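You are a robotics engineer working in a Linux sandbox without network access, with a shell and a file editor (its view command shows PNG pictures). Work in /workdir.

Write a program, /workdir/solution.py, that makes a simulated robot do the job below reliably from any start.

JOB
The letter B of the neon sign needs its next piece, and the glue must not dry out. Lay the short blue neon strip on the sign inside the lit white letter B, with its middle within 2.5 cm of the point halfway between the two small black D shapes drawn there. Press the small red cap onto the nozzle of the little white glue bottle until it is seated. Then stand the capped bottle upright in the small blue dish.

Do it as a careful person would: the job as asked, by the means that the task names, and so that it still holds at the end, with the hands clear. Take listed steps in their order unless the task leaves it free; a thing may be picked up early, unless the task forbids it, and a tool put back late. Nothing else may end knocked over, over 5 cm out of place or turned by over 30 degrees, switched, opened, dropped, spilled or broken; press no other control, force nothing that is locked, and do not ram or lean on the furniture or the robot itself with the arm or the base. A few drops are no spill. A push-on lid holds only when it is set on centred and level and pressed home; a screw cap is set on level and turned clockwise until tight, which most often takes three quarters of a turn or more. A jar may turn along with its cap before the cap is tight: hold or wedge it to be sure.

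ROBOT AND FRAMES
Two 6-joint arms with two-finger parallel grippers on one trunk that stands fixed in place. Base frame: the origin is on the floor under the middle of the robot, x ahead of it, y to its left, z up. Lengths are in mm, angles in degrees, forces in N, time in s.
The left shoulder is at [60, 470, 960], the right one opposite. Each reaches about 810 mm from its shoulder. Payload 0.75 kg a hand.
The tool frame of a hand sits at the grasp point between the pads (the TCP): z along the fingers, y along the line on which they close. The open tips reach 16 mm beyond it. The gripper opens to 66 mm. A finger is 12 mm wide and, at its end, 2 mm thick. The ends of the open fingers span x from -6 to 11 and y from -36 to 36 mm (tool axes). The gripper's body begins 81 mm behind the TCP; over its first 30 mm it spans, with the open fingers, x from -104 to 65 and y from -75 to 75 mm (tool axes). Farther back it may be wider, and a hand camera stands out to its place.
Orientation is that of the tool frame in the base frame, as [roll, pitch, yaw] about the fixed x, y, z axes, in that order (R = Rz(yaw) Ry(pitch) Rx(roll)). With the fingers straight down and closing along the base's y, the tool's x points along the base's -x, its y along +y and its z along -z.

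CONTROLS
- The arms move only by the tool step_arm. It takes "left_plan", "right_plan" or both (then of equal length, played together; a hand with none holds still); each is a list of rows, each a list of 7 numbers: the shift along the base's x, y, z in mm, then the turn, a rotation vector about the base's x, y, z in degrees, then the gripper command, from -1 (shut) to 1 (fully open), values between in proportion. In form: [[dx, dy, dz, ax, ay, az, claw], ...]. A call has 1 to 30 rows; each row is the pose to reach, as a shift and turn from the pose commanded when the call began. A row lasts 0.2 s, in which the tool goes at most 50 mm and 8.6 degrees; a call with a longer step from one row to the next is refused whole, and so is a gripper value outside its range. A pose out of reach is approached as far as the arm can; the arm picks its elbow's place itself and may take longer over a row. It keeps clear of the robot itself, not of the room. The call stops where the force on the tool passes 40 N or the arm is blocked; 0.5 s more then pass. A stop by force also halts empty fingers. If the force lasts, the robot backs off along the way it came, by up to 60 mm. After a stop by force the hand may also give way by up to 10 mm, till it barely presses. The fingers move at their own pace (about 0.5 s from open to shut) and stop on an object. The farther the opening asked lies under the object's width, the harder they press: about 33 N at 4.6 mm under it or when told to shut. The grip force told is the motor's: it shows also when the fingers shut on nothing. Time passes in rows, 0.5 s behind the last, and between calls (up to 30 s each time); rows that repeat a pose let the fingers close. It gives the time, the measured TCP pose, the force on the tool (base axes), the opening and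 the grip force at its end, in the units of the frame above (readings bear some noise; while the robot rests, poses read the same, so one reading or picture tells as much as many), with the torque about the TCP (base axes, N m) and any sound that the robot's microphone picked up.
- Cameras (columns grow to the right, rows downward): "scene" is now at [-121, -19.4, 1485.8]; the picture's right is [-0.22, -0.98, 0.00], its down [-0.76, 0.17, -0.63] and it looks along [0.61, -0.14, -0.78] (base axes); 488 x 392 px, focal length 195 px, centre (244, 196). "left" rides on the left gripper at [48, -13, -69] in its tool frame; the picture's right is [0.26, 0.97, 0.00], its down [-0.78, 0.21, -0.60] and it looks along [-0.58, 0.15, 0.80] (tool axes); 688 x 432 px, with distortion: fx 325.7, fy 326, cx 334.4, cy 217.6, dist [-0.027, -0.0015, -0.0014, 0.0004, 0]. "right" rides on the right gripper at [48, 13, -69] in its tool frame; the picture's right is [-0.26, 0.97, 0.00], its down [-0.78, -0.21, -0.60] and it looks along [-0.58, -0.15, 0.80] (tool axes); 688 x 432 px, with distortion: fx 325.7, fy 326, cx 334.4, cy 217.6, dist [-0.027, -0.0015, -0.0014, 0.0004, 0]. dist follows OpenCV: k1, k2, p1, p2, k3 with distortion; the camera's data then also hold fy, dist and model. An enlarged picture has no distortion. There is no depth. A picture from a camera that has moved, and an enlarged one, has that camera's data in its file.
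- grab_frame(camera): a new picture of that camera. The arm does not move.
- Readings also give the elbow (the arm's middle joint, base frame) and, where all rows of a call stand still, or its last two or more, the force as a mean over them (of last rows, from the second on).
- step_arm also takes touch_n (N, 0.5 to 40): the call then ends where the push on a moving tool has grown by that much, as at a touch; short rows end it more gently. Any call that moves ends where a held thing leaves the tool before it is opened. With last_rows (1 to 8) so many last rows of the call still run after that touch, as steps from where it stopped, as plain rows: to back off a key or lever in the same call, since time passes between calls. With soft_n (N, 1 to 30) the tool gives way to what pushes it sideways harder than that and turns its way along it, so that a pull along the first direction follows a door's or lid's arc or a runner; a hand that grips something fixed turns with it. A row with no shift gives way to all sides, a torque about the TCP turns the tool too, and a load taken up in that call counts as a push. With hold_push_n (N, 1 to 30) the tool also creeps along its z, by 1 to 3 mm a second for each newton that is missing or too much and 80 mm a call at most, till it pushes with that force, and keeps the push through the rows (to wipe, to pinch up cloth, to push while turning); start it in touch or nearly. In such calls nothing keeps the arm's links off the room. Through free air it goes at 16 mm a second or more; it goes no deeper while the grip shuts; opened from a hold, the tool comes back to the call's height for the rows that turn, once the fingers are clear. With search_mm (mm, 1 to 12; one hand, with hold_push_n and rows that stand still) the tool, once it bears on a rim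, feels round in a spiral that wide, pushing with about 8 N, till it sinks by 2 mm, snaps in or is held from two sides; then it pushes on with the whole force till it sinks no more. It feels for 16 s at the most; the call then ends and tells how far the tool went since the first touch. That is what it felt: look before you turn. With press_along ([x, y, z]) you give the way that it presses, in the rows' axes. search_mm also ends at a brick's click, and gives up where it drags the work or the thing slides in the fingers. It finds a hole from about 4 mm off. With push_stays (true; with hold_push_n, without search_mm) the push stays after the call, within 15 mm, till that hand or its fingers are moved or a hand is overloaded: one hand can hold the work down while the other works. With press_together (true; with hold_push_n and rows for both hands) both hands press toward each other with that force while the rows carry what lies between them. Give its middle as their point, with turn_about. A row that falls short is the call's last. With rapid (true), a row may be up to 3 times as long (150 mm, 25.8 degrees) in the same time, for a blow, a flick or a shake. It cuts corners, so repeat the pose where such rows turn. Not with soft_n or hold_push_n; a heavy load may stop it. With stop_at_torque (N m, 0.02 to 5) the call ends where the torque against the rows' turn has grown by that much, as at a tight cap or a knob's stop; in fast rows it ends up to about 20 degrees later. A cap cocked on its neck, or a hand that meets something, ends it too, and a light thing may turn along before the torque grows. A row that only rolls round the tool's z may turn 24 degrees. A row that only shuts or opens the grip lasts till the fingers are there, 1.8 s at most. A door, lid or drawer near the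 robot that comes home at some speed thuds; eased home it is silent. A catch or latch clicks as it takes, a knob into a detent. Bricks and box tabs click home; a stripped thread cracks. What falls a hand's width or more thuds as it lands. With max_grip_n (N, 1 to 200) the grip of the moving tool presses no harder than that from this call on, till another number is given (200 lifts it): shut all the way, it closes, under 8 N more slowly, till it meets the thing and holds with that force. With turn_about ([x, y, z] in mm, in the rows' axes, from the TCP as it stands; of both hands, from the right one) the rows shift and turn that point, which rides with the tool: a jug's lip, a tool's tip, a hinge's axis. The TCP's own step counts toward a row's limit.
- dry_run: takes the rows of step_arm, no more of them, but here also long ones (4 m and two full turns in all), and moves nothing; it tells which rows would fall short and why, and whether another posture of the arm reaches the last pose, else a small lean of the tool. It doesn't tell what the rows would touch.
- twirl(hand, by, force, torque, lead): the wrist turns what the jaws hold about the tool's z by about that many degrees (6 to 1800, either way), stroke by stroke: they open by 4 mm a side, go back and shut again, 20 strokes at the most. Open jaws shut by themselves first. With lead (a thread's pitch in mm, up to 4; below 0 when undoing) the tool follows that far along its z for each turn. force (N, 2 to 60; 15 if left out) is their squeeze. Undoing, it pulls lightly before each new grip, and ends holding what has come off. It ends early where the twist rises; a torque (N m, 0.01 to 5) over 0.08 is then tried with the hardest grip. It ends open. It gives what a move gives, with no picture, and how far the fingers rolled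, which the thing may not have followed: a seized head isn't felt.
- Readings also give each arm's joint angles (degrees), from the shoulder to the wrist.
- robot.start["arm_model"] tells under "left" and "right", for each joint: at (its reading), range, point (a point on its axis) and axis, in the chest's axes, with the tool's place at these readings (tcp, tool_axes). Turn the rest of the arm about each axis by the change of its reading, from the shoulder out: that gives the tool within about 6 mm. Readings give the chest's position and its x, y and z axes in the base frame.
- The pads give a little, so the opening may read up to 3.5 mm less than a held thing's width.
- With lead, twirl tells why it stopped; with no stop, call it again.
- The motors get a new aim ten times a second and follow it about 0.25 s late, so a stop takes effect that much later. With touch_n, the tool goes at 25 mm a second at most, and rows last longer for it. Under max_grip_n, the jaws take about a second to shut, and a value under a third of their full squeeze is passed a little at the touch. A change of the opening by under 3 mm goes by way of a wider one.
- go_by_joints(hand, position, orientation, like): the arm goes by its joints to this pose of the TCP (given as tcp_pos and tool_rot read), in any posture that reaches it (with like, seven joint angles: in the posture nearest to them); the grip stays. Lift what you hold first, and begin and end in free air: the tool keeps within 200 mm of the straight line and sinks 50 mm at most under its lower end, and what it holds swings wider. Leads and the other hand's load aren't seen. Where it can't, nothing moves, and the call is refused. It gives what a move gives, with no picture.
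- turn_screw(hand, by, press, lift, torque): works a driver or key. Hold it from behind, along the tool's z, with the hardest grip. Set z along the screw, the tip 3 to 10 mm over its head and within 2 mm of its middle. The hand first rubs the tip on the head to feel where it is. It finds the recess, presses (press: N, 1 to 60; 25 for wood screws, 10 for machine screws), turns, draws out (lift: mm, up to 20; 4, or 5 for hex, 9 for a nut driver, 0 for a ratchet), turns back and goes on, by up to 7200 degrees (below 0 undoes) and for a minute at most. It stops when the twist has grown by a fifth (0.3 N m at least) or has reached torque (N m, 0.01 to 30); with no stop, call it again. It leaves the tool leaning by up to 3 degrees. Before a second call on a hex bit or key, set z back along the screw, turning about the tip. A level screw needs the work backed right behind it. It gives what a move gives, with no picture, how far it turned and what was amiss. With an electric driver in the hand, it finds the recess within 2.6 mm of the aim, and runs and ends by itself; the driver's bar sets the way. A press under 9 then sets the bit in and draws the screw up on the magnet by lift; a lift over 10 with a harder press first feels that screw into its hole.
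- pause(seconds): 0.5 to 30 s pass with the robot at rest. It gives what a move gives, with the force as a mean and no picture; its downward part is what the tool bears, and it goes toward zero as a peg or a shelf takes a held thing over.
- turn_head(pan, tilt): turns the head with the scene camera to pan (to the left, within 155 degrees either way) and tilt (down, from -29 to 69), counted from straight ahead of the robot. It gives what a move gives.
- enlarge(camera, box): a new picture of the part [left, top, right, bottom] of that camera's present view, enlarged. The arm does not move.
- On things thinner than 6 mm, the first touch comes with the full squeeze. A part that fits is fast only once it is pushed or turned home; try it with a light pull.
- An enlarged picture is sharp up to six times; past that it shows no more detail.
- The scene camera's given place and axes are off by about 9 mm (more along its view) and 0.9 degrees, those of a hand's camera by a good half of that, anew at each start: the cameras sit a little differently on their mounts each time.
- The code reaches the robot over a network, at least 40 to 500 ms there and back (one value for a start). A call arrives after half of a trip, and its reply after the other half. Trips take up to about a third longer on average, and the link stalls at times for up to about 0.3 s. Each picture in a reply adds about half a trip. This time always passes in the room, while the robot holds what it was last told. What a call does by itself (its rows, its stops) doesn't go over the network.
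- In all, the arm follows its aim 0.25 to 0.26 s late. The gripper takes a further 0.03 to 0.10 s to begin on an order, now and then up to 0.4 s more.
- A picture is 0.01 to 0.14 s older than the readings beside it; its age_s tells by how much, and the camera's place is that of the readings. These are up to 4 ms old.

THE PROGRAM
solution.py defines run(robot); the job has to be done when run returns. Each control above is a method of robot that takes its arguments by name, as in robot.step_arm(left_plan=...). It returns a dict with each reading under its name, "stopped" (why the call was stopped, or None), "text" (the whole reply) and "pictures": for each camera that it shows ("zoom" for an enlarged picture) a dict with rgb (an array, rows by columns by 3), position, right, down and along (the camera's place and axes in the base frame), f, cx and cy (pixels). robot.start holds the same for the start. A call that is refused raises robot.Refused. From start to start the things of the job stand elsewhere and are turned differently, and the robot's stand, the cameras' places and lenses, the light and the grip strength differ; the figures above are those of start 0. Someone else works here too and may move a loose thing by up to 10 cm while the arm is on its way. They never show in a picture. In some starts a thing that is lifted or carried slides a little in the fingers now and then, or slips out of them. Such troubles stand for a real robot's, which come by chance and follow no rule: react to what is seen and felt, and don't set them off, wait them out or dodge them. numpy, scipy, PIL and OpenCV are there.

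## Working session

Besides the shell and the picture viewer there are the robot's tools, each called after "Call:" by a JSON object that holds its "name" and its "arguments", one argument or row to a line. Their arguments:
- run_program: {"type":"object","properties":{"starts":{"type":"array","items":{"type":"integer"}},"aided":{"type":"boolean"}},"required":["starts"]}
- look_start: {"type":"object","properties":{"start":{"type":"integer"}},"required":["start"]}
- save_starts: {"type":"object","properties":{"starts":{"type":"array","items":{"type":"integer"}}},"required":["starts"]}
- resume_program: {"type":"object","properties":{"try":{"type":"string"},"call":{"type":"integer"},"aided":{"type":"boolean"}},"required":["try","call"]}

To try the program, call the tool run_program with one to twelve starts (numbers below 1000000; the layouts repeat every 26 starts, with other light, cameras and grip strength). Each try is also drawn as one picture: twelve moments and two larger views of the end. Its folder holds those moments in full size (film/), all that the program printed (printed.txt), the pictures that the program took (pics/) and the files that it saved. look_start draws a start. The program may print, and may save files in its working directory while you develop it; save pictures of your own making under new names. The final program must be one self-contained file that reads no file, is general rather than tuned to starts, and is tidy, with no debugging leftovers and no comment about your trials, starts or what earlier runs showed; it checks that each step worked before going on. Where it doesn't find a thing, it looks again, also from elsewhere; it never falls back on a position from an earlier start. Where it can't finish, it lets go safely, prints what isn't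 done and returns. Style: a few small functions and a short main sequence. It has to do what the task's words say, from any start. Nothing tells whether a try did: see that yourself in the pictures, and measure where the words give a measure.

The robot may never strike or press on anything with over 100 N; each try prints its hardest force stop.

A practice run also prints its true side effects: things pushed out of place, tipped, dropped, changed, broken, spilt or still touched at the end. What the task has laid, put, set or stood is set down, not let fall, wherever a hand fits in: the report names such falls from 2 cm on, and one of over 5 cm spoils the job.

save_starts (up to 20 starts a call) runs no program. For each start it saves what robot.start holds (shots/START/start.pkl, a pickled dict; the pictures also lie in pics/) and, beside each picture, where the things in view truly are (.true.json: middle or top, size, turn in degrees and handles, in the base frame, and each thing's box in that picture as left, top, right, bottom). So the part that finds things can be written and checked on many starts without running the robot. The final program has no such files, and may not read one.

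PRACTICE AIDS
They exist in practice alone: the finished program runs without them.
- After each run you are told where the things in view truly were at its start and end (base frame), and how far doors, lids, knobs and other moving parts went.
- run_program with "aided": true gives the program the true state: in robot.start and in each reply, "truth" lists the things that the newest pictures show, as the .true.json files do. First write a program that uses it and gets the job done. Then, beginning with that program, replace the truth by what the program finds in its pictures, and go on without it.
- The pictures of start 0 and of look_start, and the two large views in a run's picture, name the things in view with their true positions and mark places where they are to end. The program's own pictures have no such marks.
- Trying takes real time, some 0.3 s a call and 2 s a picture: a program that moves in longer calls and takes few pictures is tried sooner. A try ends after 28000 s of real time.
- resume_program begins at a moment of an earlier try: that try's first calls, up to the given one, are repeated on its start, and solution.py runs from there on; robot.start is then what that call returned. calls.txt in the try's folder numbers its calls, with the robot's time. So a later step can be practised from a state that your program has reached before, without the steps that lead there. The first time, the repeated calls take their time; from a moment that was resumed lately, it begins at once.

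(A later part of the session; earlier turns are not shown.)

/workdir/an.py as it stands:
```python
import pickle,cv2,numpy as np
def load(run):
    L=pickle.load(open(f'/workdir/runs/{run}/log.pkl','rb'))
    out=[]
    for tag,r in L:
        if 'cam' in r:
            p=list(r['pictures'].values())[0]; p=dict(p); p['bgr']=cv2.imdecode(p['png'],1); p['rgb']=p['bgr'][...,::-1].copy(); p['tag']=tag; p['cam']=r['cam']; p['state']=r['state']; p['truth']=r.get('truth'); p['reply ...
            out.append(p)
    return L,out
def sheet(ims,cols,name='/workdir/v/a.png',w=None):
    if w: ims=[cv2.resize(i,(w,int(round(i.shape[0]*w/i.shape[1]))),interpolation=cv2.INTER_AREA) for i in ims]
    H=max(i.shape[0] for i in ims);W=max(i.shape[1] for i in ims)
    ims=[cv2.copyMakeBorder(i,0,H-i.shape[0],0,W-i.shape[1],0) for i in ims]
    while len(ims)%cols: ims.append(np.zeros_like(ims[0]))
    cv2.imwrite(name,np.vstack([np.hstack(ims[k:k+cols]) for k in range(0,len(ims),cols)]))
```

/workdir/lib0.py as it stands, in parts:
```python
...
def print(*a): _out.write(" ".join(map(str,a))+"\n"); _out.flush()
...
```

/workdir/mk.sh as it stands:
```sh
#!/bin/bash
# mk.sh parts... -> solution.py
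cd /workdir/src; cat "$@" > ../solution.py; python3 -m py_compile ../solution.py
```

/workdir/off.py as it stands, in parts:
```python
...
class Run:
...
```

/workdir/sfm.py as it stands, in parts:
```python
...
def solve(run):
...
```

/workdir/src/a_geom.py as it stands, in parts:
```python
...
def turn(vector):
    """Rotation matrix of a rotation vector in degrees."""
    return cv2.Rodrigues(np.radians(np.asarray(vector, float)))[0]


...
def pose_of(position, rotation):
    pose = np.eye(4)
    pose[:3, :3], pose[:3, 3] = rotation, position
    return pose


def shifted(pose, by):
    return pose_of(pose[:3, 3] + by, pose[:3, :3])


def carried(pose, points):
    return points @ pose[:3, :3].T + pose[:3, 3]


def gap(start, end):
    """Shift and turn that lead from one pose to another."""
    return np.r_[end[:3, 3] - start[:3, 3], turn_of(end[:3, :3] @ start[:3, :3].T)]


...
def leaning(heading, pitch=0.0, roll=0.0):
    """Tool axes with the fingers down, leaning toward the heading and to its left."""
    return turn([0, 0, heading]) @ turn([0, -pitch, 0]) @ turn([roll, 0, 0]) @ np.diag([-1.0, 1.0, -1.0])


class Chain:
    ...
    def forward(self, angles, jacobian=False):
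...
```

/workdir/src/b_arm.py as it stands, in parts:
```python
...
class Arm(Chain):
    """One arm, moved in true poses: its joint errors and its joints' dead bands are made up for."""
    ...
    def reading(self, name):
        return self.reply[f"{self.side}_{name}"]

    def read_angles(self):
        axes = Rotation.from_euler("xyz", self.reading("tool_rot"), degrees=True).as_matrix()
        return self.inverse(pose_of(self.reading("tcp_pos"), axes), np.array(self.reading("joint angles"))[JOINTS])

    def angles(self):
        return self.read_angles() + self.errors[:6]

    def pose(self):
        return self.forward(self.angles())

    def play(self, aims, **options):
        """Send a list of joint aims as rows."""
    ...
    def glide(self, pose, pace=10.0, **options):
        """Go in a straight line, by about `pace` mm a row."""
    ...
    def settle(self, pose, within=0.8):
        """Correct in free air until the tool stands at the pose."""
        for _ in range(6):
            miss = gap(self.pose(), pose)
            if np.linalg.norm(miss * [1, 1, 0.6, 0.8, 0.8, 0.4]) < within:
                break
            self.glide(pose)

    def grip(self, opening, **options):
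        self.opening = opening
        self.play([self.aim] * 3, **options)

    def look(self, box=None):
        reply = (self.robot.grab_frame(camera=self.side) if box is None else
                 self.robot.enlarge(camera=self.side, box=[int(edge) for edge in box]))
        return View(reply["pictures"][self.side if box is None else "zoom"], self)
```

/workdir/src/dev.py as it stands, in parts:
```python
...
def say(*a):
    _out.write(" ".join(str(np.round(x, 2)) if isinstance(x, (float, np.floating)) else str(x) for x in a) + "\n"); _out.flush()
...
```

View /workdir/v/a.png

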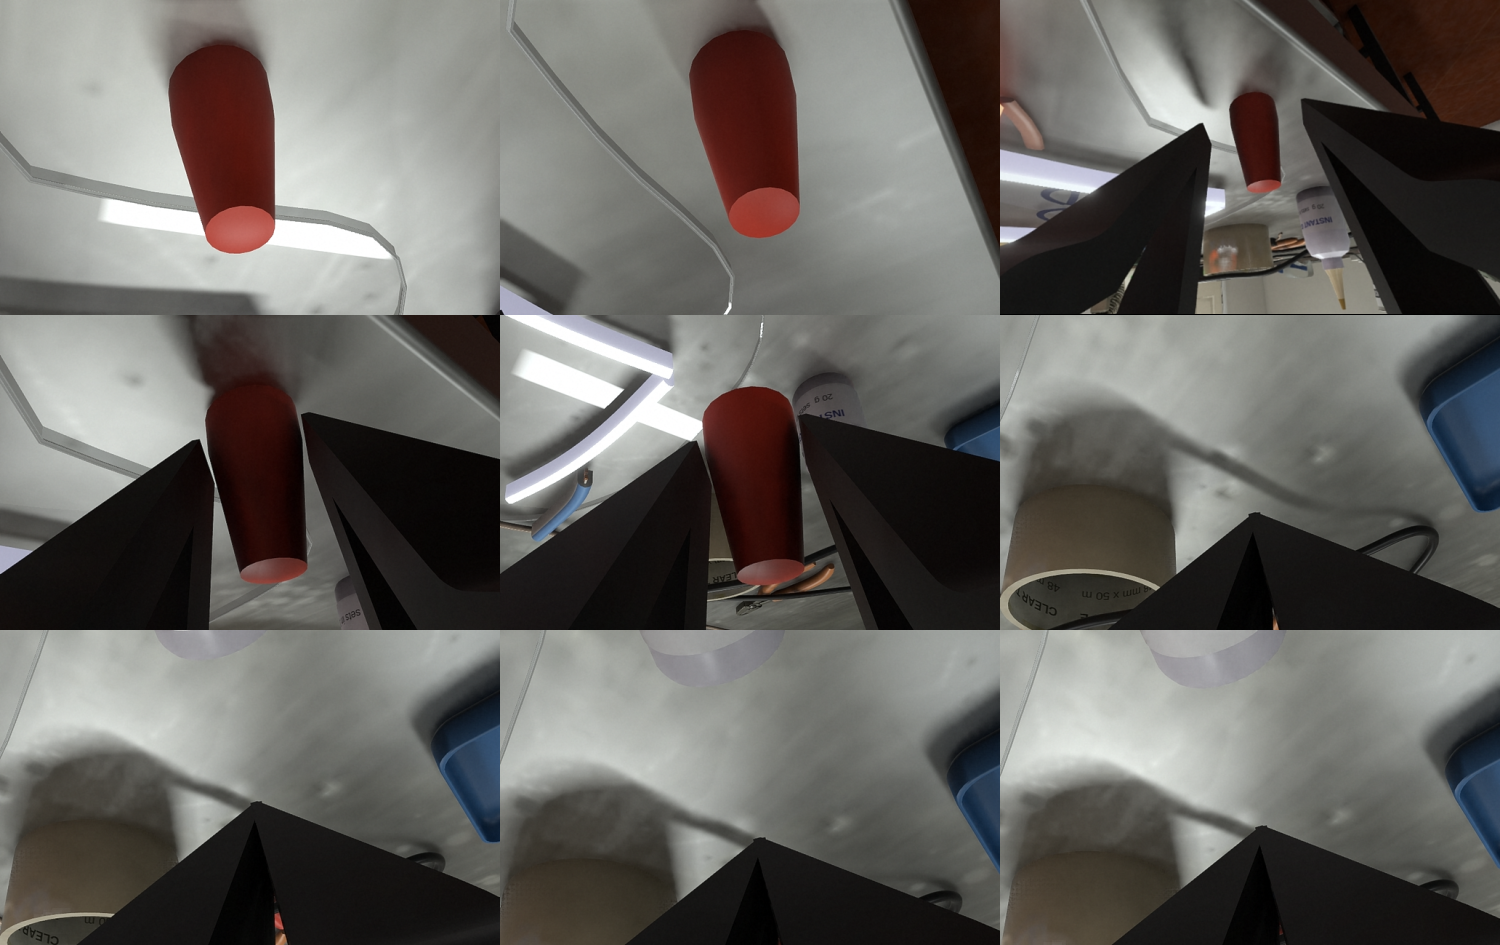

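View /workdir/runs/007_start0/film.png

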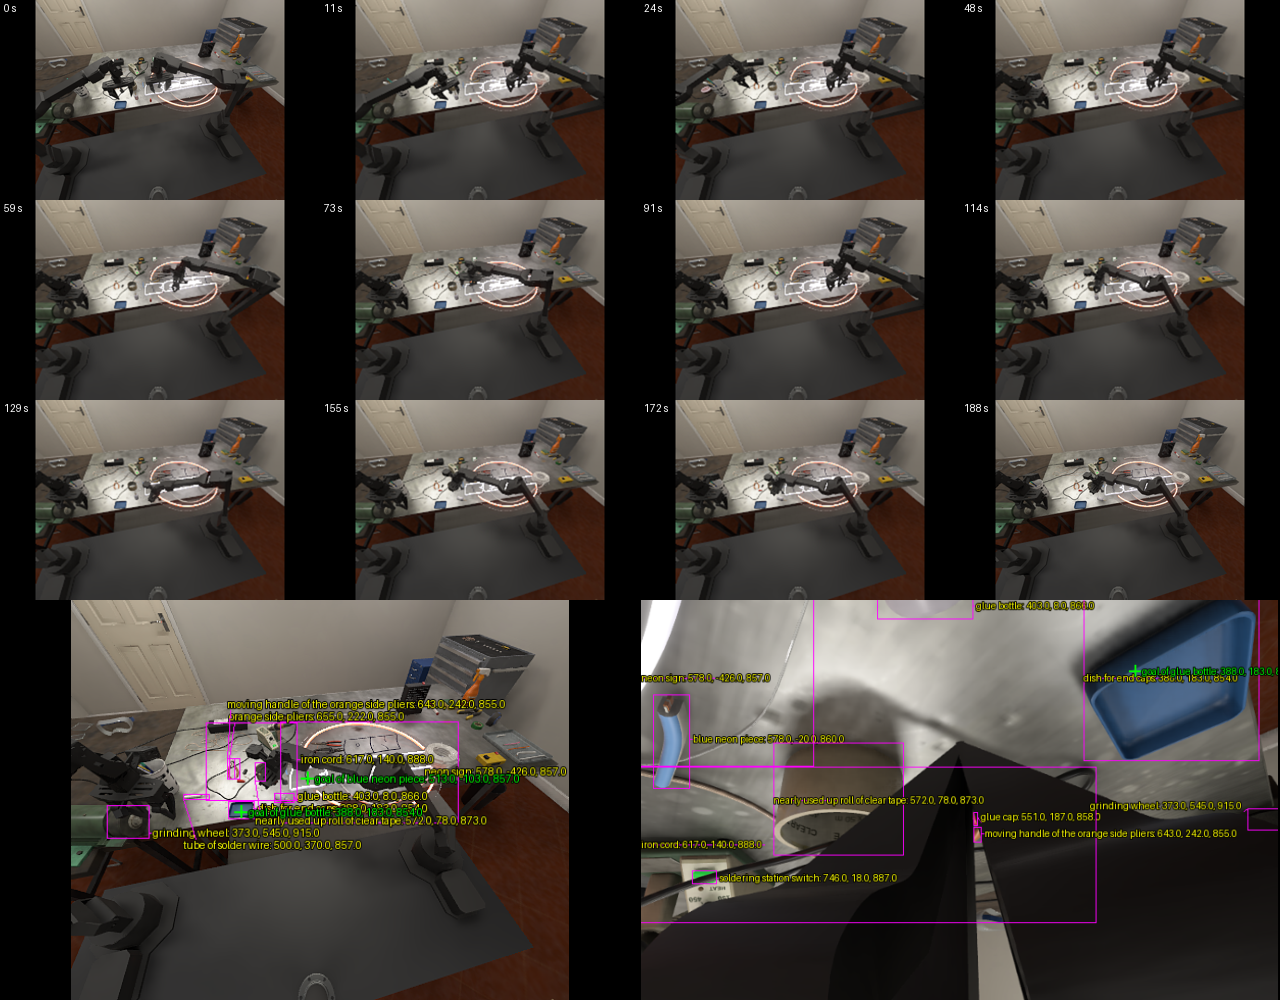

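```bash
cd /workdir; ls runs/007_start0 runs/007_start0/film; sed -n 62,72p runs/007_start0/calls.txt | cut -c1-200; cat > t.py <<'E'
from off import *
r=Run('007_start0')
for n in (62,63,65,67,68):
    print(n, r.log[n][0], np.round(r.log[n][1].get('right_plan'),1).tolist()); print(r.log[n][2]['text'][:900])
print(r.log[66][2]['truth'])
E
python3 t.py
```

```text
runs/007_start0:
calls.txt
film
film.png
log.pkl
out.txt
pics
printed.txt
solution.py

runs/007_start0/film:
00_0s.png
01_11s.png
02_24s.png
03_48s.png
04_59s.png
05_73s.png
06_91s.png
07_114s.png
08_129s.png
09_155s.png
10_172s.png
11_188s.png
62 137.1 s step_arm
63 138.5 s step_arm
64 138.9 s enlarge
65 142.0 s step_arm
66 142.3 s enlarge
67 146.7 s step_arm
68 148.6 s step_arm
69 149.9 s step_arm
70 151.1 s step_arm
71 152.4 s step_arm
72 153.7 s step_arm
62 step_arm [[0.0, 0.0, 0.0, 0.0, -0.0, -0.0, -1.0], [0.0, 0.0, 0.0, 0.0, -0.0, -0.0, -1.0], [0.0, 0.0, 0.0, 0.0, -0.0, -0.0, -1.0]]
time: 137.1
left_tcp_pos: [232.4, 315.8, 1094.8]
left_tool_rot: [-179.6, 1.8, 160.8]
left_ft_force: [0.8, -0.3, 0.7]
left_mean force: [0.7, -0.94, 0.17]
left_ft_torque: [0.02, -0.03, -0.01]
left_width: 66.0
left_grip_force: 0.2
left_joint angles: [42.1, -25.0, 0.0, 107.8, -0.3, 95.4, 22.9]
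left_elbow: [6.1, 519.2, 1256.9]
right_tcp_pos: [377.0, -58.9, 879.0]
right_tool_rot: [177.7, 28.0, -131.7]
right_ft_force: [4.9, 5.4, -1.6]
right_mean force: [3.82, 4.33, -3.43]
right_ft_torque: [0.24, -0.12, -0.1]
right_width: 18.9
right_grip_force: 17.6
right_joint angles: [52.2, 22.7, 0.0, 99.2, 1.0, 30.1, 2.5]
right_elbow: [165.1, -334.9, 1214.0]
right joints allow a turn about the tool's z of: [170.0, -170.0]
chest position: [0.0, -0.0, 960.0]
chest axes: [[1.0, 0.0, 0.0], [0.0, 1.0, 0.0], [0.0, 0.0, 1.0]]
head pan, tilt: [-12.7, 51.0]
63 step_arm [[0.0, 0.0, 0.0, 0.0, -0.0, -0.0, -1.0], [0.0, 0.0, 0.0, 0.0, -0.0, -0.0, -1.0], [0.0, 0.0, 0.0, 0.0, -0.0, -0.0, -1.0]]
time: 138.5
left_tcp_pos: [232.3, 315.9, 1094.9]
left_tool_rot: [-179.6, 1.8, 160.8]
left_ft_force: [0.5, -0.3, -0.8]
left_mean force: [0.63, -0.99, 0.3]
left_ft_torque: [-0.06, -0.04, 0.0]
left_width: 66.0
left_grip_force: 0.0
left_joint angles: [42.1, -25.0, 0.0, 107.8, -0.3, 95.4, 22.9]
left_elbow: [6.1, 519.2, 1256.9]
right_tcp_pos: [377.0, -58.7, 879.5]
right_tool_rot: [177.7, 28.0, -131.7]
right_ft_force: [4.3, 5.2, -0.9]
right_mean force: [4.17, 4.69, -1.13]
right_ft_torque: [0.25, -0.08, -0.08]
right_width: 18.9
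right_grip_force: 18.4
right_joint angles: [52.2, 22.6, 0.0, 99.2, 1.0, 30.1, 2.5]
right_elbow: [164.1, -335.1, 1214.0]
right joints allow a turn about the tool's z of: [170.0, -170.0]
chest position: [0.0, -0.0, 960.0]
chest axes: [[1.0, 0.0, 0.0], [0.0, 1.0, 0.0], [0.0, 0.0, 1.0]]
head pan, tilt: [-12.7, 51.0]
65 step_arm [[2.3, 3.8, 20.0, 1.2, -0.5, 0.2, -1.0], [2.9, 2.6, 30.0, 1.1, -0.4, 0.1, -1.0], [3.3, 1.4, 40.0, 1.1, -0.4, 0.0, -1.0], [3.0, 0.9, 49.9, 1.1, -0.4, 0.0, -1.0], [2.6, 0.3, 59.9, 1.1, -0.3, 0.1, -1.0], [2.3, -0.3, 69.9, 1.1, -0.3, 0.1, -1.0], [2.0, -0.9, 79.8, 1.1, -0.2, 0.1, -1.0], [1.6, -1.5, 89.8, 1.1, -0.2, 0.1, -1.0], [1.3, -2.1, 99.7, 1.1, -0.1, 0.1, -1.0], [1.3, -2.1, 99.7, 1.1, -0.1, 0.1, -1.0]]
time: 142.0
left_tcp_pos: [232.3, 315.9, 1094.9]
left_tool_rot: [-179.6, 1.8, 160.8]
left_ft_force: [0.6, -1.0, 0.4]
left_ft_torque: [-0.01, -0.01, -0.02]
left_width: 66.0
left_grip_force: 0.0
left_joint angles: [42.1, -25.0, 0.0, 107.8, -0.3, 95.4, 22.9]
left_elbow: [6.1, 519.2, 1256.9]
right_tcp_pos: [378.5, -56.2, 976.1]
right_tool_rot: [177.0, 28.5, -131.8]
right_ft_force: [-1.4, 0.9, -8.2]
right_ft_torque: [0.3, -0.3, 0.01]
right_width: 18.9
right_grip_force: 18.2
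right_joint angles: [52.0, 15.6, 0.0, 90.2, 1.6, 45.7, 2.2]
right_elbow: [145.1, -360.9, 1232.9]
right joints allow a turn about the tool's z of: [170.0, -170.0]
chest position: [0.0, -0.0, 960.0]
chest axes: [[1.0, 0.0, 0.0], [0.0, 1.0, 0.0], [0.0, 0.0, 1.0]]
head pan, tilt: [-12.7, 51.0]
67 step_arm [[2.4, 10.7, -20.0, -1.9, 1.3, 0.4, -1.0], [6.6, 18.8, -19.8, -2.0, 1.2, 0.5, -1.0], [10.4, 27.2, -19.6, -2.0, 1.2, 0.6, -1.0], [14.2, 35.6, -19.4, -2.1, 1.2, 0.8, -1.0], [18.1, 44.0, -19.1, -2.1, 1.2, 1.0, -1.0], [21.9, 52.4, -18.9, -2.2, 1.2, 1.2, -1.0], [25.7, 60.8, -18.7, -2.2, 1.1, 1.5, -1.0], [29.5, 69.2, -18.5, -2.3, 1.1, 1.8, -1.0], [33.3, 77.6, -18.3, -2.4, 1.0, 2.1, -1.0], [37.1, 85.9, -18.1, -2.5, 1.0, 2.4, -1.0], [40.9, 94.3, -18.0, -2.6, 1.0, 2.6, -1.0], [44.7, 102.6, -17.8, -2.6, 0.9, 2.8, -1.0], [48.4, 110.9, -17.6, -2.7, 1.0, 3.0, -1.0], [48.4, 110.9, -17.6, -2.7, 1.0, 3.0, -1.0]]
time: 146.7
left_tcp_pos: [232.3, 315.9, 1094.9]
left_tool_rot: [-179.5, 1.8, 160.8]
left_ft_force: [1.7, -0.7, -0.9]
left_ft_torque: [0.01, 0.01, -0.03]
left_width: 66.0
left_grip_force: 0.0
left_joint angles: [42.1, -25.0, 0.0, 107.8, -0.3, 95.4, 22.9]
left_elbow: [6.1, 519.2, 1256.9]
right_tcp_pos: [428.5, 52.6, 974.8]
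right_tool_rot: [178.1, 27.8, -128.3]
right_ft_force: [-17.3, -23.9, -7.7]
right_ft_torque: [0.25, -0.27, 0.0]
right_width: 13.1
right_grip_force: 18.5
right_joint angles: [54.6, 42.4, 0.0, 45.6, 0.5, 64.2, 2.3]
right_elbow: [202.8, -268.9, 1140.9]
right joints allow a turn about the tool's z of: [170.0, -170.0]
chest position: [0.0, -0.0, 960.0]
chest axes: [[1.0, 0.0, 0.0], [0.0, 1.0, 0.0], [0.0, 0.0, 1.0]]
head pan, tilt: [-12.7, 51.0]
68 step_arm [[0.4, -1.5, -7.6, 0.2, 0.6, -0.2, -1.0], [1.3, -1.9, -9.2, 0.5, 0.7, -0.2, -1.0], [1.3, -1.7, -11.3, 0.7, 0.7, -0.2, -1.0], [1.3, -1.7, -11.3, 0.7, 0.7, -0.2, -1.0]]
time: 148.6
left_tcp_pos: [232.2, 315.6, 1095.2]
left_tool_rot: [-179.5, 1.8, 160.8]
left_ft_force: [1.4, -1.3, -0.2]
left_ft_torque: [0.01, -0.03, -0.05]
left_width: 66.0
left_grip_force: 0.0
left_joint angles: [42.1, -25.0, 0.0, 107.8, -0.3, 95.4, 22.9]
left_elbow: [6.1, 519.2, 1256.9]
right_tcp_pos: [429.1, 52.2, 962.9]
right_tool_rot: [177.2, 27.8, -128.8]
right_ft_force: [-10.3, -15.4, -6.1]
right_ft_torque: [0.33, -0.16, 0.04]
right_width: 0.0
right_grip_force: 26.2
right_joint angles: [54.3, 42.3, 0.0, 48.2, 1.5, 61.7, 2.0]
right_elbow: [203.2, -269.9, 1141.9]
right joints allow a turn about the tool's z of: [170.0, -170.0]
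chest position: [0.0, -0.0, 960.0]
chest axes: [[1.0, 0.0, 0.0], [0.0, 1.0, 0.0], [0.0, 0.0, 1.0]]
head pan, tilt: [-12.7, 51.0]
heard: thud
stopped in row 4 (right hand): the held thing left the tool; the commanded pose is now the measured one
[{'name': 'blue neon piece', 'centre': [578.0, -20.0, 860.0], 'size': [79.0, 11.0, 12.0], 'yaw': 0.0, 'tilt': 0, 'foot_top_z': [854.0, 865.0]}, {'name': 'neon sign', 'centre': [578.0, -426.0, 857.0], 'size': [882.0, 720.0, 15.0], 'yaw': -90.0, 'tilt': 0, 'foot_top_z': [850.0, 865.0]}, {'name': 'glue bottle', 'centre': [432.0, 52.0, 890.0], 'size': [31.0, 31.0, 80.0], 'yaw': 13.0, 'tilt': 0, 'foot_top_z': [850.0, 930.0]}, {'name': 'dish for end caps', 'top': [388.0, 183.0, 854.0], 'size': [76.0, 56.0], 'yaw': 82.0}, {'name': 'glue cap', 'centre': [383.0, -56.0, 964.0], 'size': [20.0, 20.0, 33.0], 'yaw': -90.0, 'tilt': 1, 'foot_top_z': [948.0, 981.0]}, {'name': 'nearly used up roll of clear tape', 'centre': [572.0, 78.0, 873.0], 'size': [82.0, 80.0, 46.0], 'yaw': -90.0, 'tilt': 0, 'foot_top_z': [850.0, 896.0]}, {'name': 'yellow and black pliers', 'centre': [622.0, -171.0, 859.0], 'size': [122.0, 34.0, 10.0], 'yaw': -67.0, 'tilt': 0, 'foot_top_z': [854.0, 864.0]}, {'name': 'moving handle of the yellow and black pliers', 'centre': [637.0, -158.0, 859.0], 'moves': 'turns', 'axis': [0.0, 0.0, -1.0], 'pivot': [640.0, -199.0, 859.0], 'now': -0.0, 'shut_open': [0.0, 32.0]}, {'name': 'iron cord', 'centre': [617.0, 140.0, 888.0], 'corners': [[799.0, 75.0, 872.0], [580.0, 339.0, 853.0], [457.0, 235.0, 854.0], [699.0, -96.0, 1018.0]], 'top_z': 1018.0}, {'name': 'short jack lead', 'centre': [579.0, 166.0, 852.0], 'corners': [[597.0, 176.0, 855.0], [597.0, 176.0, 855.0], [562.0, 153.0, 852.0], [562.0, 153.0, 852.0]], 'top_z': 855.0}, {'name': 'grinding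 wheel', 'centre': [373.0, 545.0, 915.0], 'moves': 'turns', 'axis': [-0.22, -0.98, 0.0], 'pivot': [369.0, 525.0, 915.0], 'now': 0.0, 'shut_open': [0.0, 360.0]}, {'name': 'power jack with screw terminals', 'centre': [612.0, 171.0, 856.0], 'size': [30.0, 14.0, 12.0], 'yaw': 160.0, 'tilt': 0, 'foot_top_z': [850.0, 862.0]}, {'name': 'black side pliers', 'centre': [672.0, -243.0, 859.0], 'size': [178.0, 38.0, 10.0], 'yaw': -93.0, 'tilt': 0, 'foot_top_z': [854.0, 864.0]}, {'name': 'silicone end cap', 'centre': [350.0, -393.0, 857.0], 'size': [10.0, 14.0, 7.0], 'yaw': -120.0, 'tilt': 0, 'foot_top_z': [854.0, 861.0]}, {'name': 'tube of solder wire', 'centre': [500.0, 370.0, 857.0], 'size': [16.0, 16.0, 94.0], 'yaw': -4.0, 'tilt': 90, 'foot_top_z': [847.0, 868.0]}, {'name': 'longer bendable neon piece', 'centre': [534.0, -382.0, 860.0], 'size': [14.0, 7.0, 12.0], 'yaw': -96.0, 'tilt': 0, 'foot_top_z': [854.0, 865.0]}]
```

```bash
cd /workdir; cat > src/x3.py <<'E'


def run(robot):
    say(list(robot.start.keys()))
    D = pickle.load(open('/workdir/runs/007_start0/log.pkl', 'rb'))
    def rep(tag, r):
        robot.grab_frame(camera='right'); c = robot.T.get('glue cap')
        say(tag, robot.t, r['right_tcp_pos'], r['right_width'], r['right_grip_force'], r['right_ft_force'], c['centre'], c['tilt'])
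    def go(d, n, **k):
        return robot.step_arm(right_plan=[[*(np.array(d) * (i + 1) / n).tolist(), 0, 0, 0, -1] for i in range(n)], **k)
    rep('up', go([0, 0, 40], 4))
    for i in range(4): rep('wait', robot.pause(seconds=4))
    for i in range(3):
        rep('side', go([-30, 50, 0], 6)); rep('back', go([30, -50, 0], 6))
    rep('up', go([0, 0, 60], 6))
    for i in range(3):
        rep('side', go([-60, 100, 0], 12)); rep('back', go([60, -100, 0], 12))
E
./mk.sh a_geom.py b_arm.py c_cal.py x3.py dev.py
```

```text
(no output)
```

Call:
{"name": "resume_program", "arguments": {
  "try": "007_start0",
  "call": 63,
  "aided": true
}}

```text
start 0: the program ran to its end; ended at 204 s after 36 calls; force stops 0; side effects: none; picture: runs/008_start0/film.png
truly, at the start (base frame, mm): blue neon piece middle [578.0, -20.0, 860.0], turned 0.0 degrees; neon sign middle [578.0, -426.0, 857.0], turned -90.0 degrees; glue bottle middle [432.0, 52.0, 890.0], turned 13.0 degrees; dish for end caps top [388.0, 183.0, 854.0], turned 82.0 degrees; glue cap middle [380.0, -60.0, 866.0], turned -90.0 degrees; silicone end cap middle [350.0, -393.0, 857.0], turned -120.0 degrees; nearly used up roll of clear tape middle [572.0, 78.0, 873.0], turned -90.0 degrees; short jack lead middle [579.0, 166.0, 852.0]; iron cord middle [617.0, 140.0, 888.0]; yellow and black pliers middle [622.0, -171.0, 859.0], turned -67.0 degrees; power jack with screw terminals middle [612.0, 171.0, 856.0], turned 160.0 degrees; tube of solder wire middle [500.0, 370.0, 857.0], turned -4.0 degrees; moving handle of the yellow and black pliers middle [637.0, -158.0, 859.0], turned to -0.0 degrees (shut 0.0, open 32.0)
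truly, at the end (base frame, mm): blue neon piece middle [578.0, -20.0, 860.0], turned 0.0 degrees; neon sign middle [578.0, -426.0, 857.0], turned -90.0 degrees; glue bottle middle [432.0, 52.0, 890.0], turned 12.0 degrees; dish for end caps top [388.0, 183.0, 854.0], turned 82.0 degrees; glue cap middle [377.0, 161.0, 862.0], turned -179.0 degrees; nearly used up roll of clear tape middle [572.0, 78.0, 873.0], turned -90.0 degrees; yellow and black pliers middle [622.0, -171.0, 859.0], turned -67.0 degrees; moving handle of the yellow and black pliers middle [637.0, -158.0, 859.0], turned to -0.0 degrees (shut 0.0, open 32.0); iron cord middle [617.0, 140.0, 888.0]; short jack lead middle [579.0, 166.0, 852.0]; grinding wheel middle [373.0, 545.0, 915.0], turned to 0.0 degrees (shut 0.0, open 360.0); power jack with screw terminals middle [612.0, 171.0, 856.0], turned 160.0 degrees; black side pliers middle [672.0, -243.0, 859.0], turned -93.0 degrees; tube of solder wire middle [500.0, 370.0, 857.0], turned -4.0 degrees; moving handle of the black side pliers middle [690.0, -244.0, 859.0], turned to 0.0 degrees (shut 0.0, open 32.0); soldering station switch middle [746.0, 18.0, 887.0], turned to 12.0 degrees (shut -12.0, open 12.0)
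truly, parts that move: moving handle of the yellow and black pliers turns from 0 (shut) to 32 (open) degrees: -0 at the start, -0 to -0 on the way, -0 at the end; grinding wheel turns from 0 (shut) to 360 (open) degrees: 0 at the start, 0 to 0 on the way, 0 at the end; moving handle of the orange side pliers turns from 0 (shut) to 32 (open) degrees: 0 at the start, 0 to 0 on the way, 0 at the end; soldering station switch turns from -12 (shut) to 12 (open) degrees: 12 at the start, 12 to 12 on the way, 12 at the end; temperature dial turns from 0 (shut) to 270 (open) degrees: 180 at the start, 180 to 180 on the way, 180 at the end; moving handle of the black side pliers turns from 0 (shut) to 32 (open) degrees: 0 at the start, 0 to 0 on the way, 0 at the end; moving handle of the long nose pliers turns from 0 (shut) to 32 (open) degrees: 0 at the start, 0 to 0 on the way, 0 at the end
```

```bash
cd /workdir; cat runs/008_start0/out.txt | cut -c1-700
```

```text
['stopped', 'text', 'time', 'left_tcp_pos', 'left_tool_rot', 'left_ft_force', 'left_mean force', 'left_ft_torque', 'left_width', 'left_grip_force', 'left_joint angles', 'left_elbow', 'right_tcp_pos', 'right_tool_rot', 'right_ft_force', 'right_mean force', 'right_ft_torque', 'right_width', 'right_grip_force', 'right_joint angles', 'right_elbow', "right joints allow a turn about the tool's z of", 'chest position', 'chest axes', 'head pan, tilt', 'truth', 'pictures', 'arm_model']
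up 140.2 [376.6, -58.5, 915.7] 18.9 18.0 [1.9, -0.2, -9.4] [380.0, -59.0, 905.0] 0
wait 145.6 [376.5, -57.7, 918.7] 18.9 17.7 [3.4, 3.3, -6.8] [380.0, -58.0, 907.0] 0
wait 151.0 [376.5, -56.9, 920.8] 18.9 17.4 [3.2, 4.5, -6.2] [380.0, -57.0, 909.0] 1
wait 156.4 [376.6, -56.7, 922.1] 18.9 17.7 [4.5, 3.5, -4.9] [380.0, -57.0, 911.0] 1
wait 161.8 [376.5, -56.3, 923.3] 18.9 18.1 [4.0, 3.4, -3.2] [380.0, -57.0, 912.0] 1
side 164.4 [348.8, -9.0, 934.4] 18.9 17.4 [-7.6, -13.9, -1.1] [354.0, -9.0, 923.0] 3
back 167.1 [376.5, -54.4, 919.8] 16.7 19.0 [10.3, 15.8, -0.5] [382.0, -53.0, 903.0] 9
   STOPPED 15 stopped in row 6 (right hand): the held thing left the tool; the commanded pose is now the measured one
side 169.9 [350.6, -10.7, 932.4] 0.0 4.5 [6.3, 10.3, 2.5] [378.0, 161.0, 862.0] 98
back 172.6 [380.9, -59.7, 923.6] 0.0 4.3 [11.1, 15.1, -1.7] [377.0, 161.0, 862.0] 98
side 175.2 [352.3, -13.8, 938.1] 0.0 4.0 [-7.5, -13.7, -1.7] [377.0, 161.0, 862.0] 98
back 177.8 [380.1, -61.3, 923.5] 0.0 4.2 [11.3, 14.8, -1.2] [377.0, 161.0, 862.0] 98
up 180.4 [380.5, -62.2, 979.4] 0.0 3.8 [0.4, 0.8, -9.2] [377.0, 161.0, 862.0] 98
side 184.2 [322.6, 36.9, 998.3] 0.0 4.0 [-6.9, -17.7, -4.1] [377.0, 161.0, 862.0] 98
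back 188.0 [381.2, -58.2, 983.5] 0.0 4.5 [10.7, 15.6, 1.1] [377.0, 161.0, 862.0] 98
side 191.8 [322.5, 36.9, 999.3] 0.0 4.6 [-8.3, -18.3, -4.8] [377.0, 161.0, 862.0] 98
back 195.6 [382.0, -58.7, 984.3] 0.0 4.2 [11.1, 16.0, 1.8] [377.0, 161.0, 862.0] 98
side 199.5 [322.5, 36.0, 997.4] 0.0 4.5 [-8.2, -17.3, -5.0] [377.0, 161.0, 862.0] 98
back 203.3 [381.1, -58.7, 983.6] 0.0 4.3 [11.9, 15.4, 0.9] [377.0, 161.0, 862.0] 98
```

```bash
cd /workdir; cat >> src/dev.py <<'E'
def resumed(robot, run, n):
    D = pickle.load(open(f'/workdir/runs/{run}/log.pkl', 'rb')); arms = []
    for s in ('left', 'right'):
        a = Arm(robot, s); a.errors = D['errors'][s]
        m = [m for m in D['moves'] if m['side'] == s and m['n'] <= n][-1]
        a.aim = m['q1'] - a.errors[:6] + m['lead']; a.lead = m['lead']; a.opening = max(a.reading('width'), 0); arms.append(a)
    return arms
def st(arm, tag, P=None):
    say(tag, arm.robot.n, arm.pose()[:3, 3], '' if P is None else gap(P, arm.pose()), 'F', arm.reading('ft_force'), 'w', arm.reading('width'), arm.reading('grip_force'))
E
cat > src/x3.py <<'E'


def run(robot):
    L, a = resumed(robot, '007_start0', 60)
    G = a.pose(); cap = np.array([378.99, -65.09, 850.06])
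    for dz in (20, 16, 12, 8, 4, 0, -3, -6):
        P = shifted(G, [0, 0, dz]); a.glide(P, 4); a.settle(P, 1.2)
        a.grip(0, max_grip_n=8); a.grip(0)
        tip = carried(a.pose(), np.array([0, 0, 16.])) - cap
        a.look([200, 60, 520, 260]); c = robot.T['glue cap']
        say(dz, 'tip', tip, 'w', a.reading('width'), a.reading('grip_force'), c['centre'], c['tilt'])
        a.grip(32)
E
./mk.sh a_geom.py b_arm.py c_cal.py x3.py dev.py
```

```text
(no output)
```

Call:
{"name": "resume_program", "arguments": {
  "try": "007_start0",
  "call": 60,
  "aided": true
}}

```text
start 0: the program ran to its end; ended at 206 s after 48 calls; force stops 0; side effects: none; picture: runs/009_start0/film.png
truly, at the start (base frame, mm): blue neon piece middle [578.0, -20.0, 860.0], turned 0.0 degrees; neon sign middle [578.0, -426.0, 857.0], turned -90.0 degrees; glue bottle middle [432.0, 52.0, 890.0], turned 13.0 degrees; dish for end caps top [388.0, 183.0, 854.0], turned 82.0 degrees; glue cap middle [380.0, -60.0, 866.0], turned -90.0 degrees; silicone end cap middle [350.0, -393.0, 857.0], turned -120.0 degrees; nearly used up roll of clear tape middle [572.0, 78.0, 873.0], turned -90.0 degrees; short jack lead middle [579.0, 166.0, 852.0]; iron cord middle [617.0, 140.0, 888.0]; yellow and black pliers middle [622.0, -171.0, 859.0], turned -67.0 degrees; power jack with screw terminals middle [612.0, 171.0, 856.0], turned 160.0 degrees; tube of solder wire middle [500.0, 370.0, 857.0], turned -4.0 degrees; moving handle of the yellow and black pliers middle [637.0, -158.0, 859.0], turned to -0.0 degrees (shut 0.0, open 32.0)
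truly, at the end (base frame, mm): blue neon piece middle [578.0, -20.0, 860.0], turned 0.0 degrees; neon sign middle [578.0, -426.0, 857.0], turned -90.0 degrees; glue bottle middle [432.0, 52.0, 890.0], turned 13.0 degrees; dish for end caps top [388.0, 183.0, 854.0], turned 82.0 degrees; glue cap middle [380.0, -54.0, 866.0], turned -106.0 degrees; nearly used up roll of clear tape middle [572.0, 78.0, 873.0], turned -90.0 degrees; yellow and black pliers middle [622.0, -171.0, 859.0], turned -67.0 degrees; moving handle of the yellow and black pliers middle [637.0, -158.0, 859.0], turned to -0.0 degrees (shut 0.0, open 32.0); short jack lead middle [579.0, 166.0, 852.0]; iron cord middle [617.0, 140.0, 888.0]; power jack with screw terminals middle [612.0, 171.0, 856.0], turned 160.0 degrees; grinding wheel middle [373.0, 545.0, 915.0], turned to 0.0 degrees (shut 0.0, open 360.0); black side pliers middle [672.0, -243.0, 859.0], turned -93.0 degrees; moving handle of the black side pliers middle [690.0, -244.0, 859.0], turned to 0.0 degrees (shut 0.0, open 32.0); tube of solder wire middle [500.0, 370.0, 857.0], turned -4.0 degrees; soldering station switch middle [746.0, 18.0, 887.0], turned to 12.0 degrees (shut -12.0, open 12.0)
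truly, parts that move: moving handle of the yellow and black pliers turns from 0 (shut) to 32 (open) degrees: -0 at the start, -0 to -0 on the way, -0 at the end; grinding wheel turns from 0 (shut) to 360 (open) degrees: 0 at the start, 0 to 0 on the way, 0 at the end; moving handle of the orange side pliers turns from 0 (shut) to 32 (open) degrees: 0 at the start, 0 to 0 on the way, 0 at the end; soldering station switch turns from -12 (shut) to 12 (open) degrees: 12 at the start, 12 to 12 on the way, 12 at the end; temperature dial turns from 0 (shut) to 270 (open) degrees: 180 at the start, 180 to 180 on the way, 180 at the end; moving handle of the black side pliers turns from 0 (shut) to 32 (open) degrees: 0 at the start, 0 to 0 on the way, 0 at the end; moving handle of the long nose pliers turns from 0 (shut) to 32 (open) degrees: 0 at the start, 0 to 0 on the way, 0 at the end
```

```bash
cd /workdir; cat runs/009_start0/out.txt | cut -c1-700
```

```text
20 tip [ 2.04  0.47 28.32] w 13.0 9.0 [381.0, -61.0, 867.0] 1
16 tip [ 0.92  2.4  24.54] w 14.1 7.5 [380.0, -59.0, 866.0] 0
12 tip [ 1.85  1.3  19.95] w 15.2 9.0 [382.0, -59.0, 867.0] 1
8 tip [ 0.14  1.77 16.45] w 16.1 6.2 [381.0, -58.0, 867.0] 2
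4 tip [ 2.78  2.09 12.45] w 17.4 7.8 [383.0, -58.0, 867.0] 0
0 tip [0.22 1.97 7.4 ] w 18.5 9.5 [381.0, -56.0, 867.0] 1
-3 tip [2.47 1.5  5.4 ] w 18.5 9.5 [384.0, -58.0, 867.0] 1
-6 tip [-0.91  5.18  5.3 ] w 18.6 9.4 [380.0, -54.0, 867.0] 0
```

```bash
cd /workdir; cat > src/x3.py <<'E'


def run(robot):
    L, a = resumed(robot, '007_start0', 60)
    G = a.pose(); cap = np.array([378.99, -65.09, 850.06])
    Rg = leaning(51.7, 26)
    G = pose_of(cap + [0, 0, 3] - Rg @ [2, 0, 16], Rg)
    a.glide(shifted(G, [0, 0, 25]), 4); a.settle(shifted(G, [0, 0, 20]), 1.5)
    for z in (12, 6, 0, -3):
        a.glide(shifted(G, [0, 0, z]), 3); st(a, z, shifted(G, [0, 0, z]))
    a.grip(0, max_grip_n=15); a.grip(0); st(a, 'shut', G)
    def rep(tag, r):
        robot.enlarge(camera='right', box=[200, 40, 520, 240]); c = robot.T.get('glue cap')
        say(tag, robot.t, r['right_tcp_pos'], r['right_width'], r['right_grip_force'], r['right_ft_force'], c['centre'], c['tilt'])
    def go(d, n, **k):
        return robot.step_arm(right_plan=[[*(np.array(d) * (i + 1) / n).tolist(), 0, 0, 0, -1] for i in range(n)], **k)
    rep('up', go([0, 0, 60], 6))
    for i in range(3):
        rep('side', go([-30, 50, 0], 6)); rep('back', go([30, -50, 0], 6))
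    rep('up', go([0, 0, 60], 6))
    for i in range(3):
        rep('side', go([-60, 100, 0], 12)); rep('back', go([60, -100, 0], 12))
E
./mk.sh a_geom.py b_arm.py c_cal.py x3.py dev.py
```

```text
(no output)
```

Call:
{"name": "resume_program", "arguments": {
  "try": "007_start0",
  "call": 60,
  "aided": true
}}

```text
start 0: the program ran to its end; ended at 200 s after 41 calls; force stops 0; side effects: glue/cap is still touched; picture: runs/010_start0/film.png
truly, at the start (base frame, mm): blue neon piece middle [578.0, -20.0, 860.0], turned 0.0 degrees; neon sign middle [578.0, -426.0, 857.0], turned -90.0 degrees; glue bottle middle [432.0, 52.0, 890.0], turned 13.0 degrees; dish for end caps top [388.0, 183.0, 854.0], turned 82.0 degrees; glue cap middle [380.0, -60.0, 866.0], turned -90.0 degrees; silicone end cap middle [350.0, -393.0, 857.0], turned -120.0 degrees; nearly used up roll of clear tape middle [572.0, 78.0, 873.0], turned -90.0 degrees; short jack lead middle [579.0, 166.0, 852.0]; iron cord middle [617.0, 140.0, 888.0]; yellow and black pliers middle [622.0, -171.0, 859.0], turned -67.0 degrees; power jack with screw terminals middle [612.0, 171.0, 856.0], turned 160.0 degrees; tube of solder wire middle [500.0, 370.0, 857.0], turned -4.0 degrees; moving handle of the yellow and black pliers middle [637.0, -158.0, 859.0], turned to -0.0 degrees (shut 0.0, open 32.0)
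truly, at the end (base frame, mm): blue neon piece middle [578.0, -20.0, 860.0], turned 0.0 degrees; neon sign middle [578.0, -426.0, 857.0], turned -90.0 degrees; glue bottle middle [432.0, 52.0, 890.0], turned 13.0 degrees; dish for end caps top [388.0, 183.0, 854.0], turned 82.0 degrees; glue cap middle [381.0, -57.0, 961.0], turned -111.0 degrees; nearly used up roll of clear tape middle [572.0, 78.0, 873.0], turned -90.0 degrees; yellow and black pliers middle [622.0, -171.0, 859.0], turned -67.0 degrees; moving handle of the yellow and black pliers middle [637.0, -158.0, 859.0], turned to -0.0 degrees (shut 0.0, open 32.0); iron cord middle [617.0, 140.0, 888.0]; short jack lead middle [579.0, 166.0, 852.0]; grinding wheel middle [373.0, 545.0, 915.0], turned to 0.0 degrees (shut 0.0, open 360.0); power jack with screw terminals middle [612.0, 171.0, 856.0], turned 160.0 degrees; black side pliers middle [672.0, -243.0, 859.0], turned -93.0 degrees; tube of solder wire middle [500.0, 370.0, 857.0], turned -4.0 degrees; moving handle of the black side pliers middle [690.0, -244.0, 859.0], turned to 0.0 degrees (shut 0.0, open 32.0); soldering station switch middle [746.0, 18.0, 887.0], turned to 12.0 degrees (shut -12.0, open 12.0)
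truly, parts that move: moving handle of the yellow and black pliers turns from 0 (shut) to 32 (open) degrees: -0 at the start, -0 to -0 on the way, -0 at the end; grinding wheel turns from 0 (shut) to 360 (open) degrees: 0 at the start, 0 to 0 on the way, 0 at the end; moving handle of the black side pliers turns from 0 (shut) to 32 (open) degrees: 0 at the start, 0 to 0 on the way, 0 at the end; soldering station switch turns from -12 (shut) to 12 (open) degrees: 12 at the start, 12 to 12 on the way, 12 at the end
```

```bash
cd /workdir; cat runs/010_start0/out.txt | cut -c1-700
```

```text
12 8 [374.29 -70.04 879.  ] [-1.47 -0.85 -1.32 -0.02  0.13  0.32] F [0.6, 2.7, 6.9] w 36.0 0.1
6 9 [376.6  -68.8  875.22] [ 0.84  0.39  0.9   0.16 -0.29 -0.16] F [1.3, 1.9, 6.3] w 36.0 0.1
0 10 [375.35 -69.63 869.51] [-0.4  -0.45  1.2   0.22 -0.06  0.06] F [-5.4, -5.9, 7.0] w 36.1 0.6
-3 11 [375.45 -69.53 869.41] [-0.3  -0.35  4.1   0.22 -0.06  0.06] F [-10.1, -12.4, 10.5] w 36.2 0.2
shut 13 [376.79 -68.52 869.51] [ 1.03  0.66  1.19  0.38 -0.34 -0.18] F [-5.5, -8.0, 9.9] w 19.5 12.9
up 157.5 [375.1, -61.8, 904.4] 19.5 12.7 [1.0, -0.5, -9.1] [379.0, -62.0, 898.0] 3
side 160.1 [345.2, -12.4, 924.0] 19.5 12.9 [-7.7, -16.1, -2.1] [351.0, -13.0, 918.0] 0
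back 162.7 [374.9, -58.7, 908.9] 19.5 12.7 [10.7, 15.7, -2.3] [379.0, -59.0, 902.0] 2
side 165.3 [346.5, -10.9, 924.6] 19.5 12.6 [-7.2, -15.1, -1.6] [352.0, -11.0, 918.0] 0
back 167.9 [375.0, -58.5, 909.1] 19.5 12.8 [10.5, 15.1, -2.6] [379.0, -59.0, 903.0] 2
side 170.5 [346.8, -12.2, 923.7] 19.5 12.3 [-7.9, -15.2, -1.6] [352.0, -12.0, 918.0] 0
back 173.7 [374.2, -58.7, 909.8] 19.4 16.8 [10.8, 15.1, -1.7] [379.0, -59.0, 903.0] 2
up 176.3 [375.6, -58.3, 964.1] 19.4 17.7 [-0.3, 0.8, -8.4] [381.0, -58.0, 958.0] 2
side 180.1 [316.6, 39.5, 983.3] 19.4 17.1 [-8.2, -18.2, -4.1] [323.0, 39.0, 977.0] 1
back 183.9 [375.7, -56.2, 968.4] 19.4 17.1 [11.2, 15.8, 1.2] [380.0, -57.0, 962.0] 2
side 187.8 [317.2, 40.1, 983.2] 19.4 17.3 [-7.0, -18.6, -4.4] [324.0, 40.0, 977.0] 1
back 191.6 [376.4, -56.8, 969.0] 19.4 17.2 [10.6, 15.3, 0.7] [381.0, -58.0, 962.0] 2
side 195.4 [316.4, 39.8, 982.7] 19.3 16.9 [-8.1, -17.6, -4.5] [322.0, 40.0, 976.0] 1
back 199.3 [376.0, -56.7, 967.9] 18.8 15.1 [10.6, 15.7, 0.0] [381.0, -57.0, 961.0] 2
```

```bash
cd /workdir; cat > t.py <<'E'
from off import *
for run in ('007_start0','006_start3'):
  r=Run(run)
  for side in ('right',):
    a=r.arms[side]; X=[];Y=[];Q=[]
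    for m in r.moves:
        if m['side']!=side: continue
        rep=r.log[m['n']][2]; q=m['q1']-a.errors[:6]; P,J=a.forward(q,True)
        # J: mm/deg, deg/deg
        tau=(J[:3].T*180/np.pi/1000)@np.array(rep[side+'_ft_force'])+J[3:].T@np.array(rep[side+'_ft_torque'])
        X.append(m['lead']);Y.append(tau);Q.append(q)
    X=np.array(X);Y=np.array(Y)
    for j in range(6):
        A=np.c_[np.radians(X[:,j]),np.ones(len(X))]; c=np.linalg.lstsq(A,Y[:,j],rcond=None)[0]
        print(run,j,'kp',c.round(2),'res',np.std(A@c-Y[:,j]).round(3),'lead range',np.percentile(X[:,j],[3,97]),'tau',np.percentile(Y[:,j],[3,97]))
E
python3 t.py
```

```text
007_start0 0 kp [-22.84   0.14] res 0.609 lead range [-0.07  0.66] tau [-0.84  1.51]
007_start0 1 kp [-86.14   0.27] res 2.261 lead range [-1.5   1.57] tau [-3.81  4.64]
007_start0 2 kp [-111.37   -1.12] res 3.817 lead range [-1.41  1.09] tau [-4.9   6.74]
007_start0 3 kp [-2.35 -0.06] res 0.174 lead range [-2.65 -0.07] tau [-0.31  0.34]
007_start0 4 kp [-0.36  0.17] res 2.574 lead range [-1.11  0.51] tau [-3.61  5.15]
007_start0 5 kp [-0.34 -0.  ] res 0.044 lead range [0.06 2.78] tau [-0.1   0.07]
006_start3 0 kp [-23.01   0.29] res 0.575 lead range [-0.19  1.01] tau [-0.94  1.18]
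006_start3 1 kp [15.44  0.36] res 1.758 lead range [-1.46  1.31] tau [-3.15  3.15]
006_start3 2 kp [-170.15   -0.49] res 4.338 lead range [-1.27  1.25] tau [-5.35  6.95]
006_start3 3 kp [-7.29 -0.14] res 0.195 lead range [-1.54  0.4 ] tau [-0.42  0.3 ]
006_start3 4 kp [19.15  0.31] res 3.31 lead range [-1.4   0.43] tau [-4.    4.56]
006_start3 5 kp [0.37 0.01] res 0.037 lead range [-0.11  1.31] tau [-0.05  0.08]
```

```bash
cd /workdir; cat > src/x3.py <<'E'


KP = np.array([43, 265, 227, 10.4, 37, 10.4])
def run(robot):
    L, a = resumed(robot, '007_start0', 60)
    G = a.pose(); cap = np.array([378.99, -65.09, 850.06]); bot = np.array([432.99, 46.43, 850.51])
    Rg = leaning(51.7, 26)
    G = pose_of(cap + [0, 0, 3] - Rg @ [2, 0, 16], Rg)
    a.glide(shifted(G, [0, 0, 25]), 4); a.settle(shifted(G, [0, 0, 20]), 1.5)
    for z in (12, 6, 0, -2):
        a.glide(shifted(G, [0, 0, z]), 3, free=z > 0); st(a, z, shifted(G, [0, 0, z]))
    a.grip(0, max_grip_n=25); a.grip(0); st(a, 'shut', G)
    held = np.linalg.inv(a.pose()) @ pose_of(cap, np.eye(3)); held[1, 3] = 0; say('held', held[:3, 3])
    a.glide(shifted(G, [0, 0, 100])); st(a, 'up', shifted(G, [0, 0, 100]))
    def at(z): return pose_of(bot + [0, 0, z], turn([0, 0, 3])) @ np.linalg.inv(held)
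    def see():
        a.look([150, 0, 550, 250]); c, b = robot.T['glue cap'], robot.T['glue bottle']; say('      true', c['centre'], c['tilt'], b['centre'], b['tilt'], b['size'])
    a.glide(at(105)); st(a, 'over', at(105)); a.glide(at(92), 4); st(a, 'over', at(92)); a.glide(at(85), 3); st(a, 'over', at(85)); see()
    for z in (78, 71, 64, 58):
        a.glide(at(z), 2.5); st(a, z, at(z))
    see()
    for z in (55, 52):
        a.glide(at(z), 2.5, free=False); st(a, z, at(z)); see()
    for F in range(3, 31, 3):
        q = a.angles(); P, J = a.forward(q, True)
        dq = np.degrees(J[2] * 180 / np.pi / 1000 * -3 / KP)
        miss = gap(P, at(52)); miss[2] = 0
        aim = a.aim + dq + 0.7 * np.linalg.solve(J, miss)
        a.play([(a.aim + aim) / 2, aim, aim, aim]); st(a, F, at(48)); say('     lead', a.aim - a.read_angles(), a.reading('mean force'), a.reading('ft_torque')); see()
    a.play([a.read_angles() + a.lead * 0] * 3); st(a, 'relax', at(48)); see()
    a.lead *= 0; a.band *= 0
    a.glide(at(62), 3); st(a, 'pull', at(62)); see()
E
./mk.sh a_geom.py b_arm.py c_cal.py x3.py dev.py
```

```text
(no output)
```

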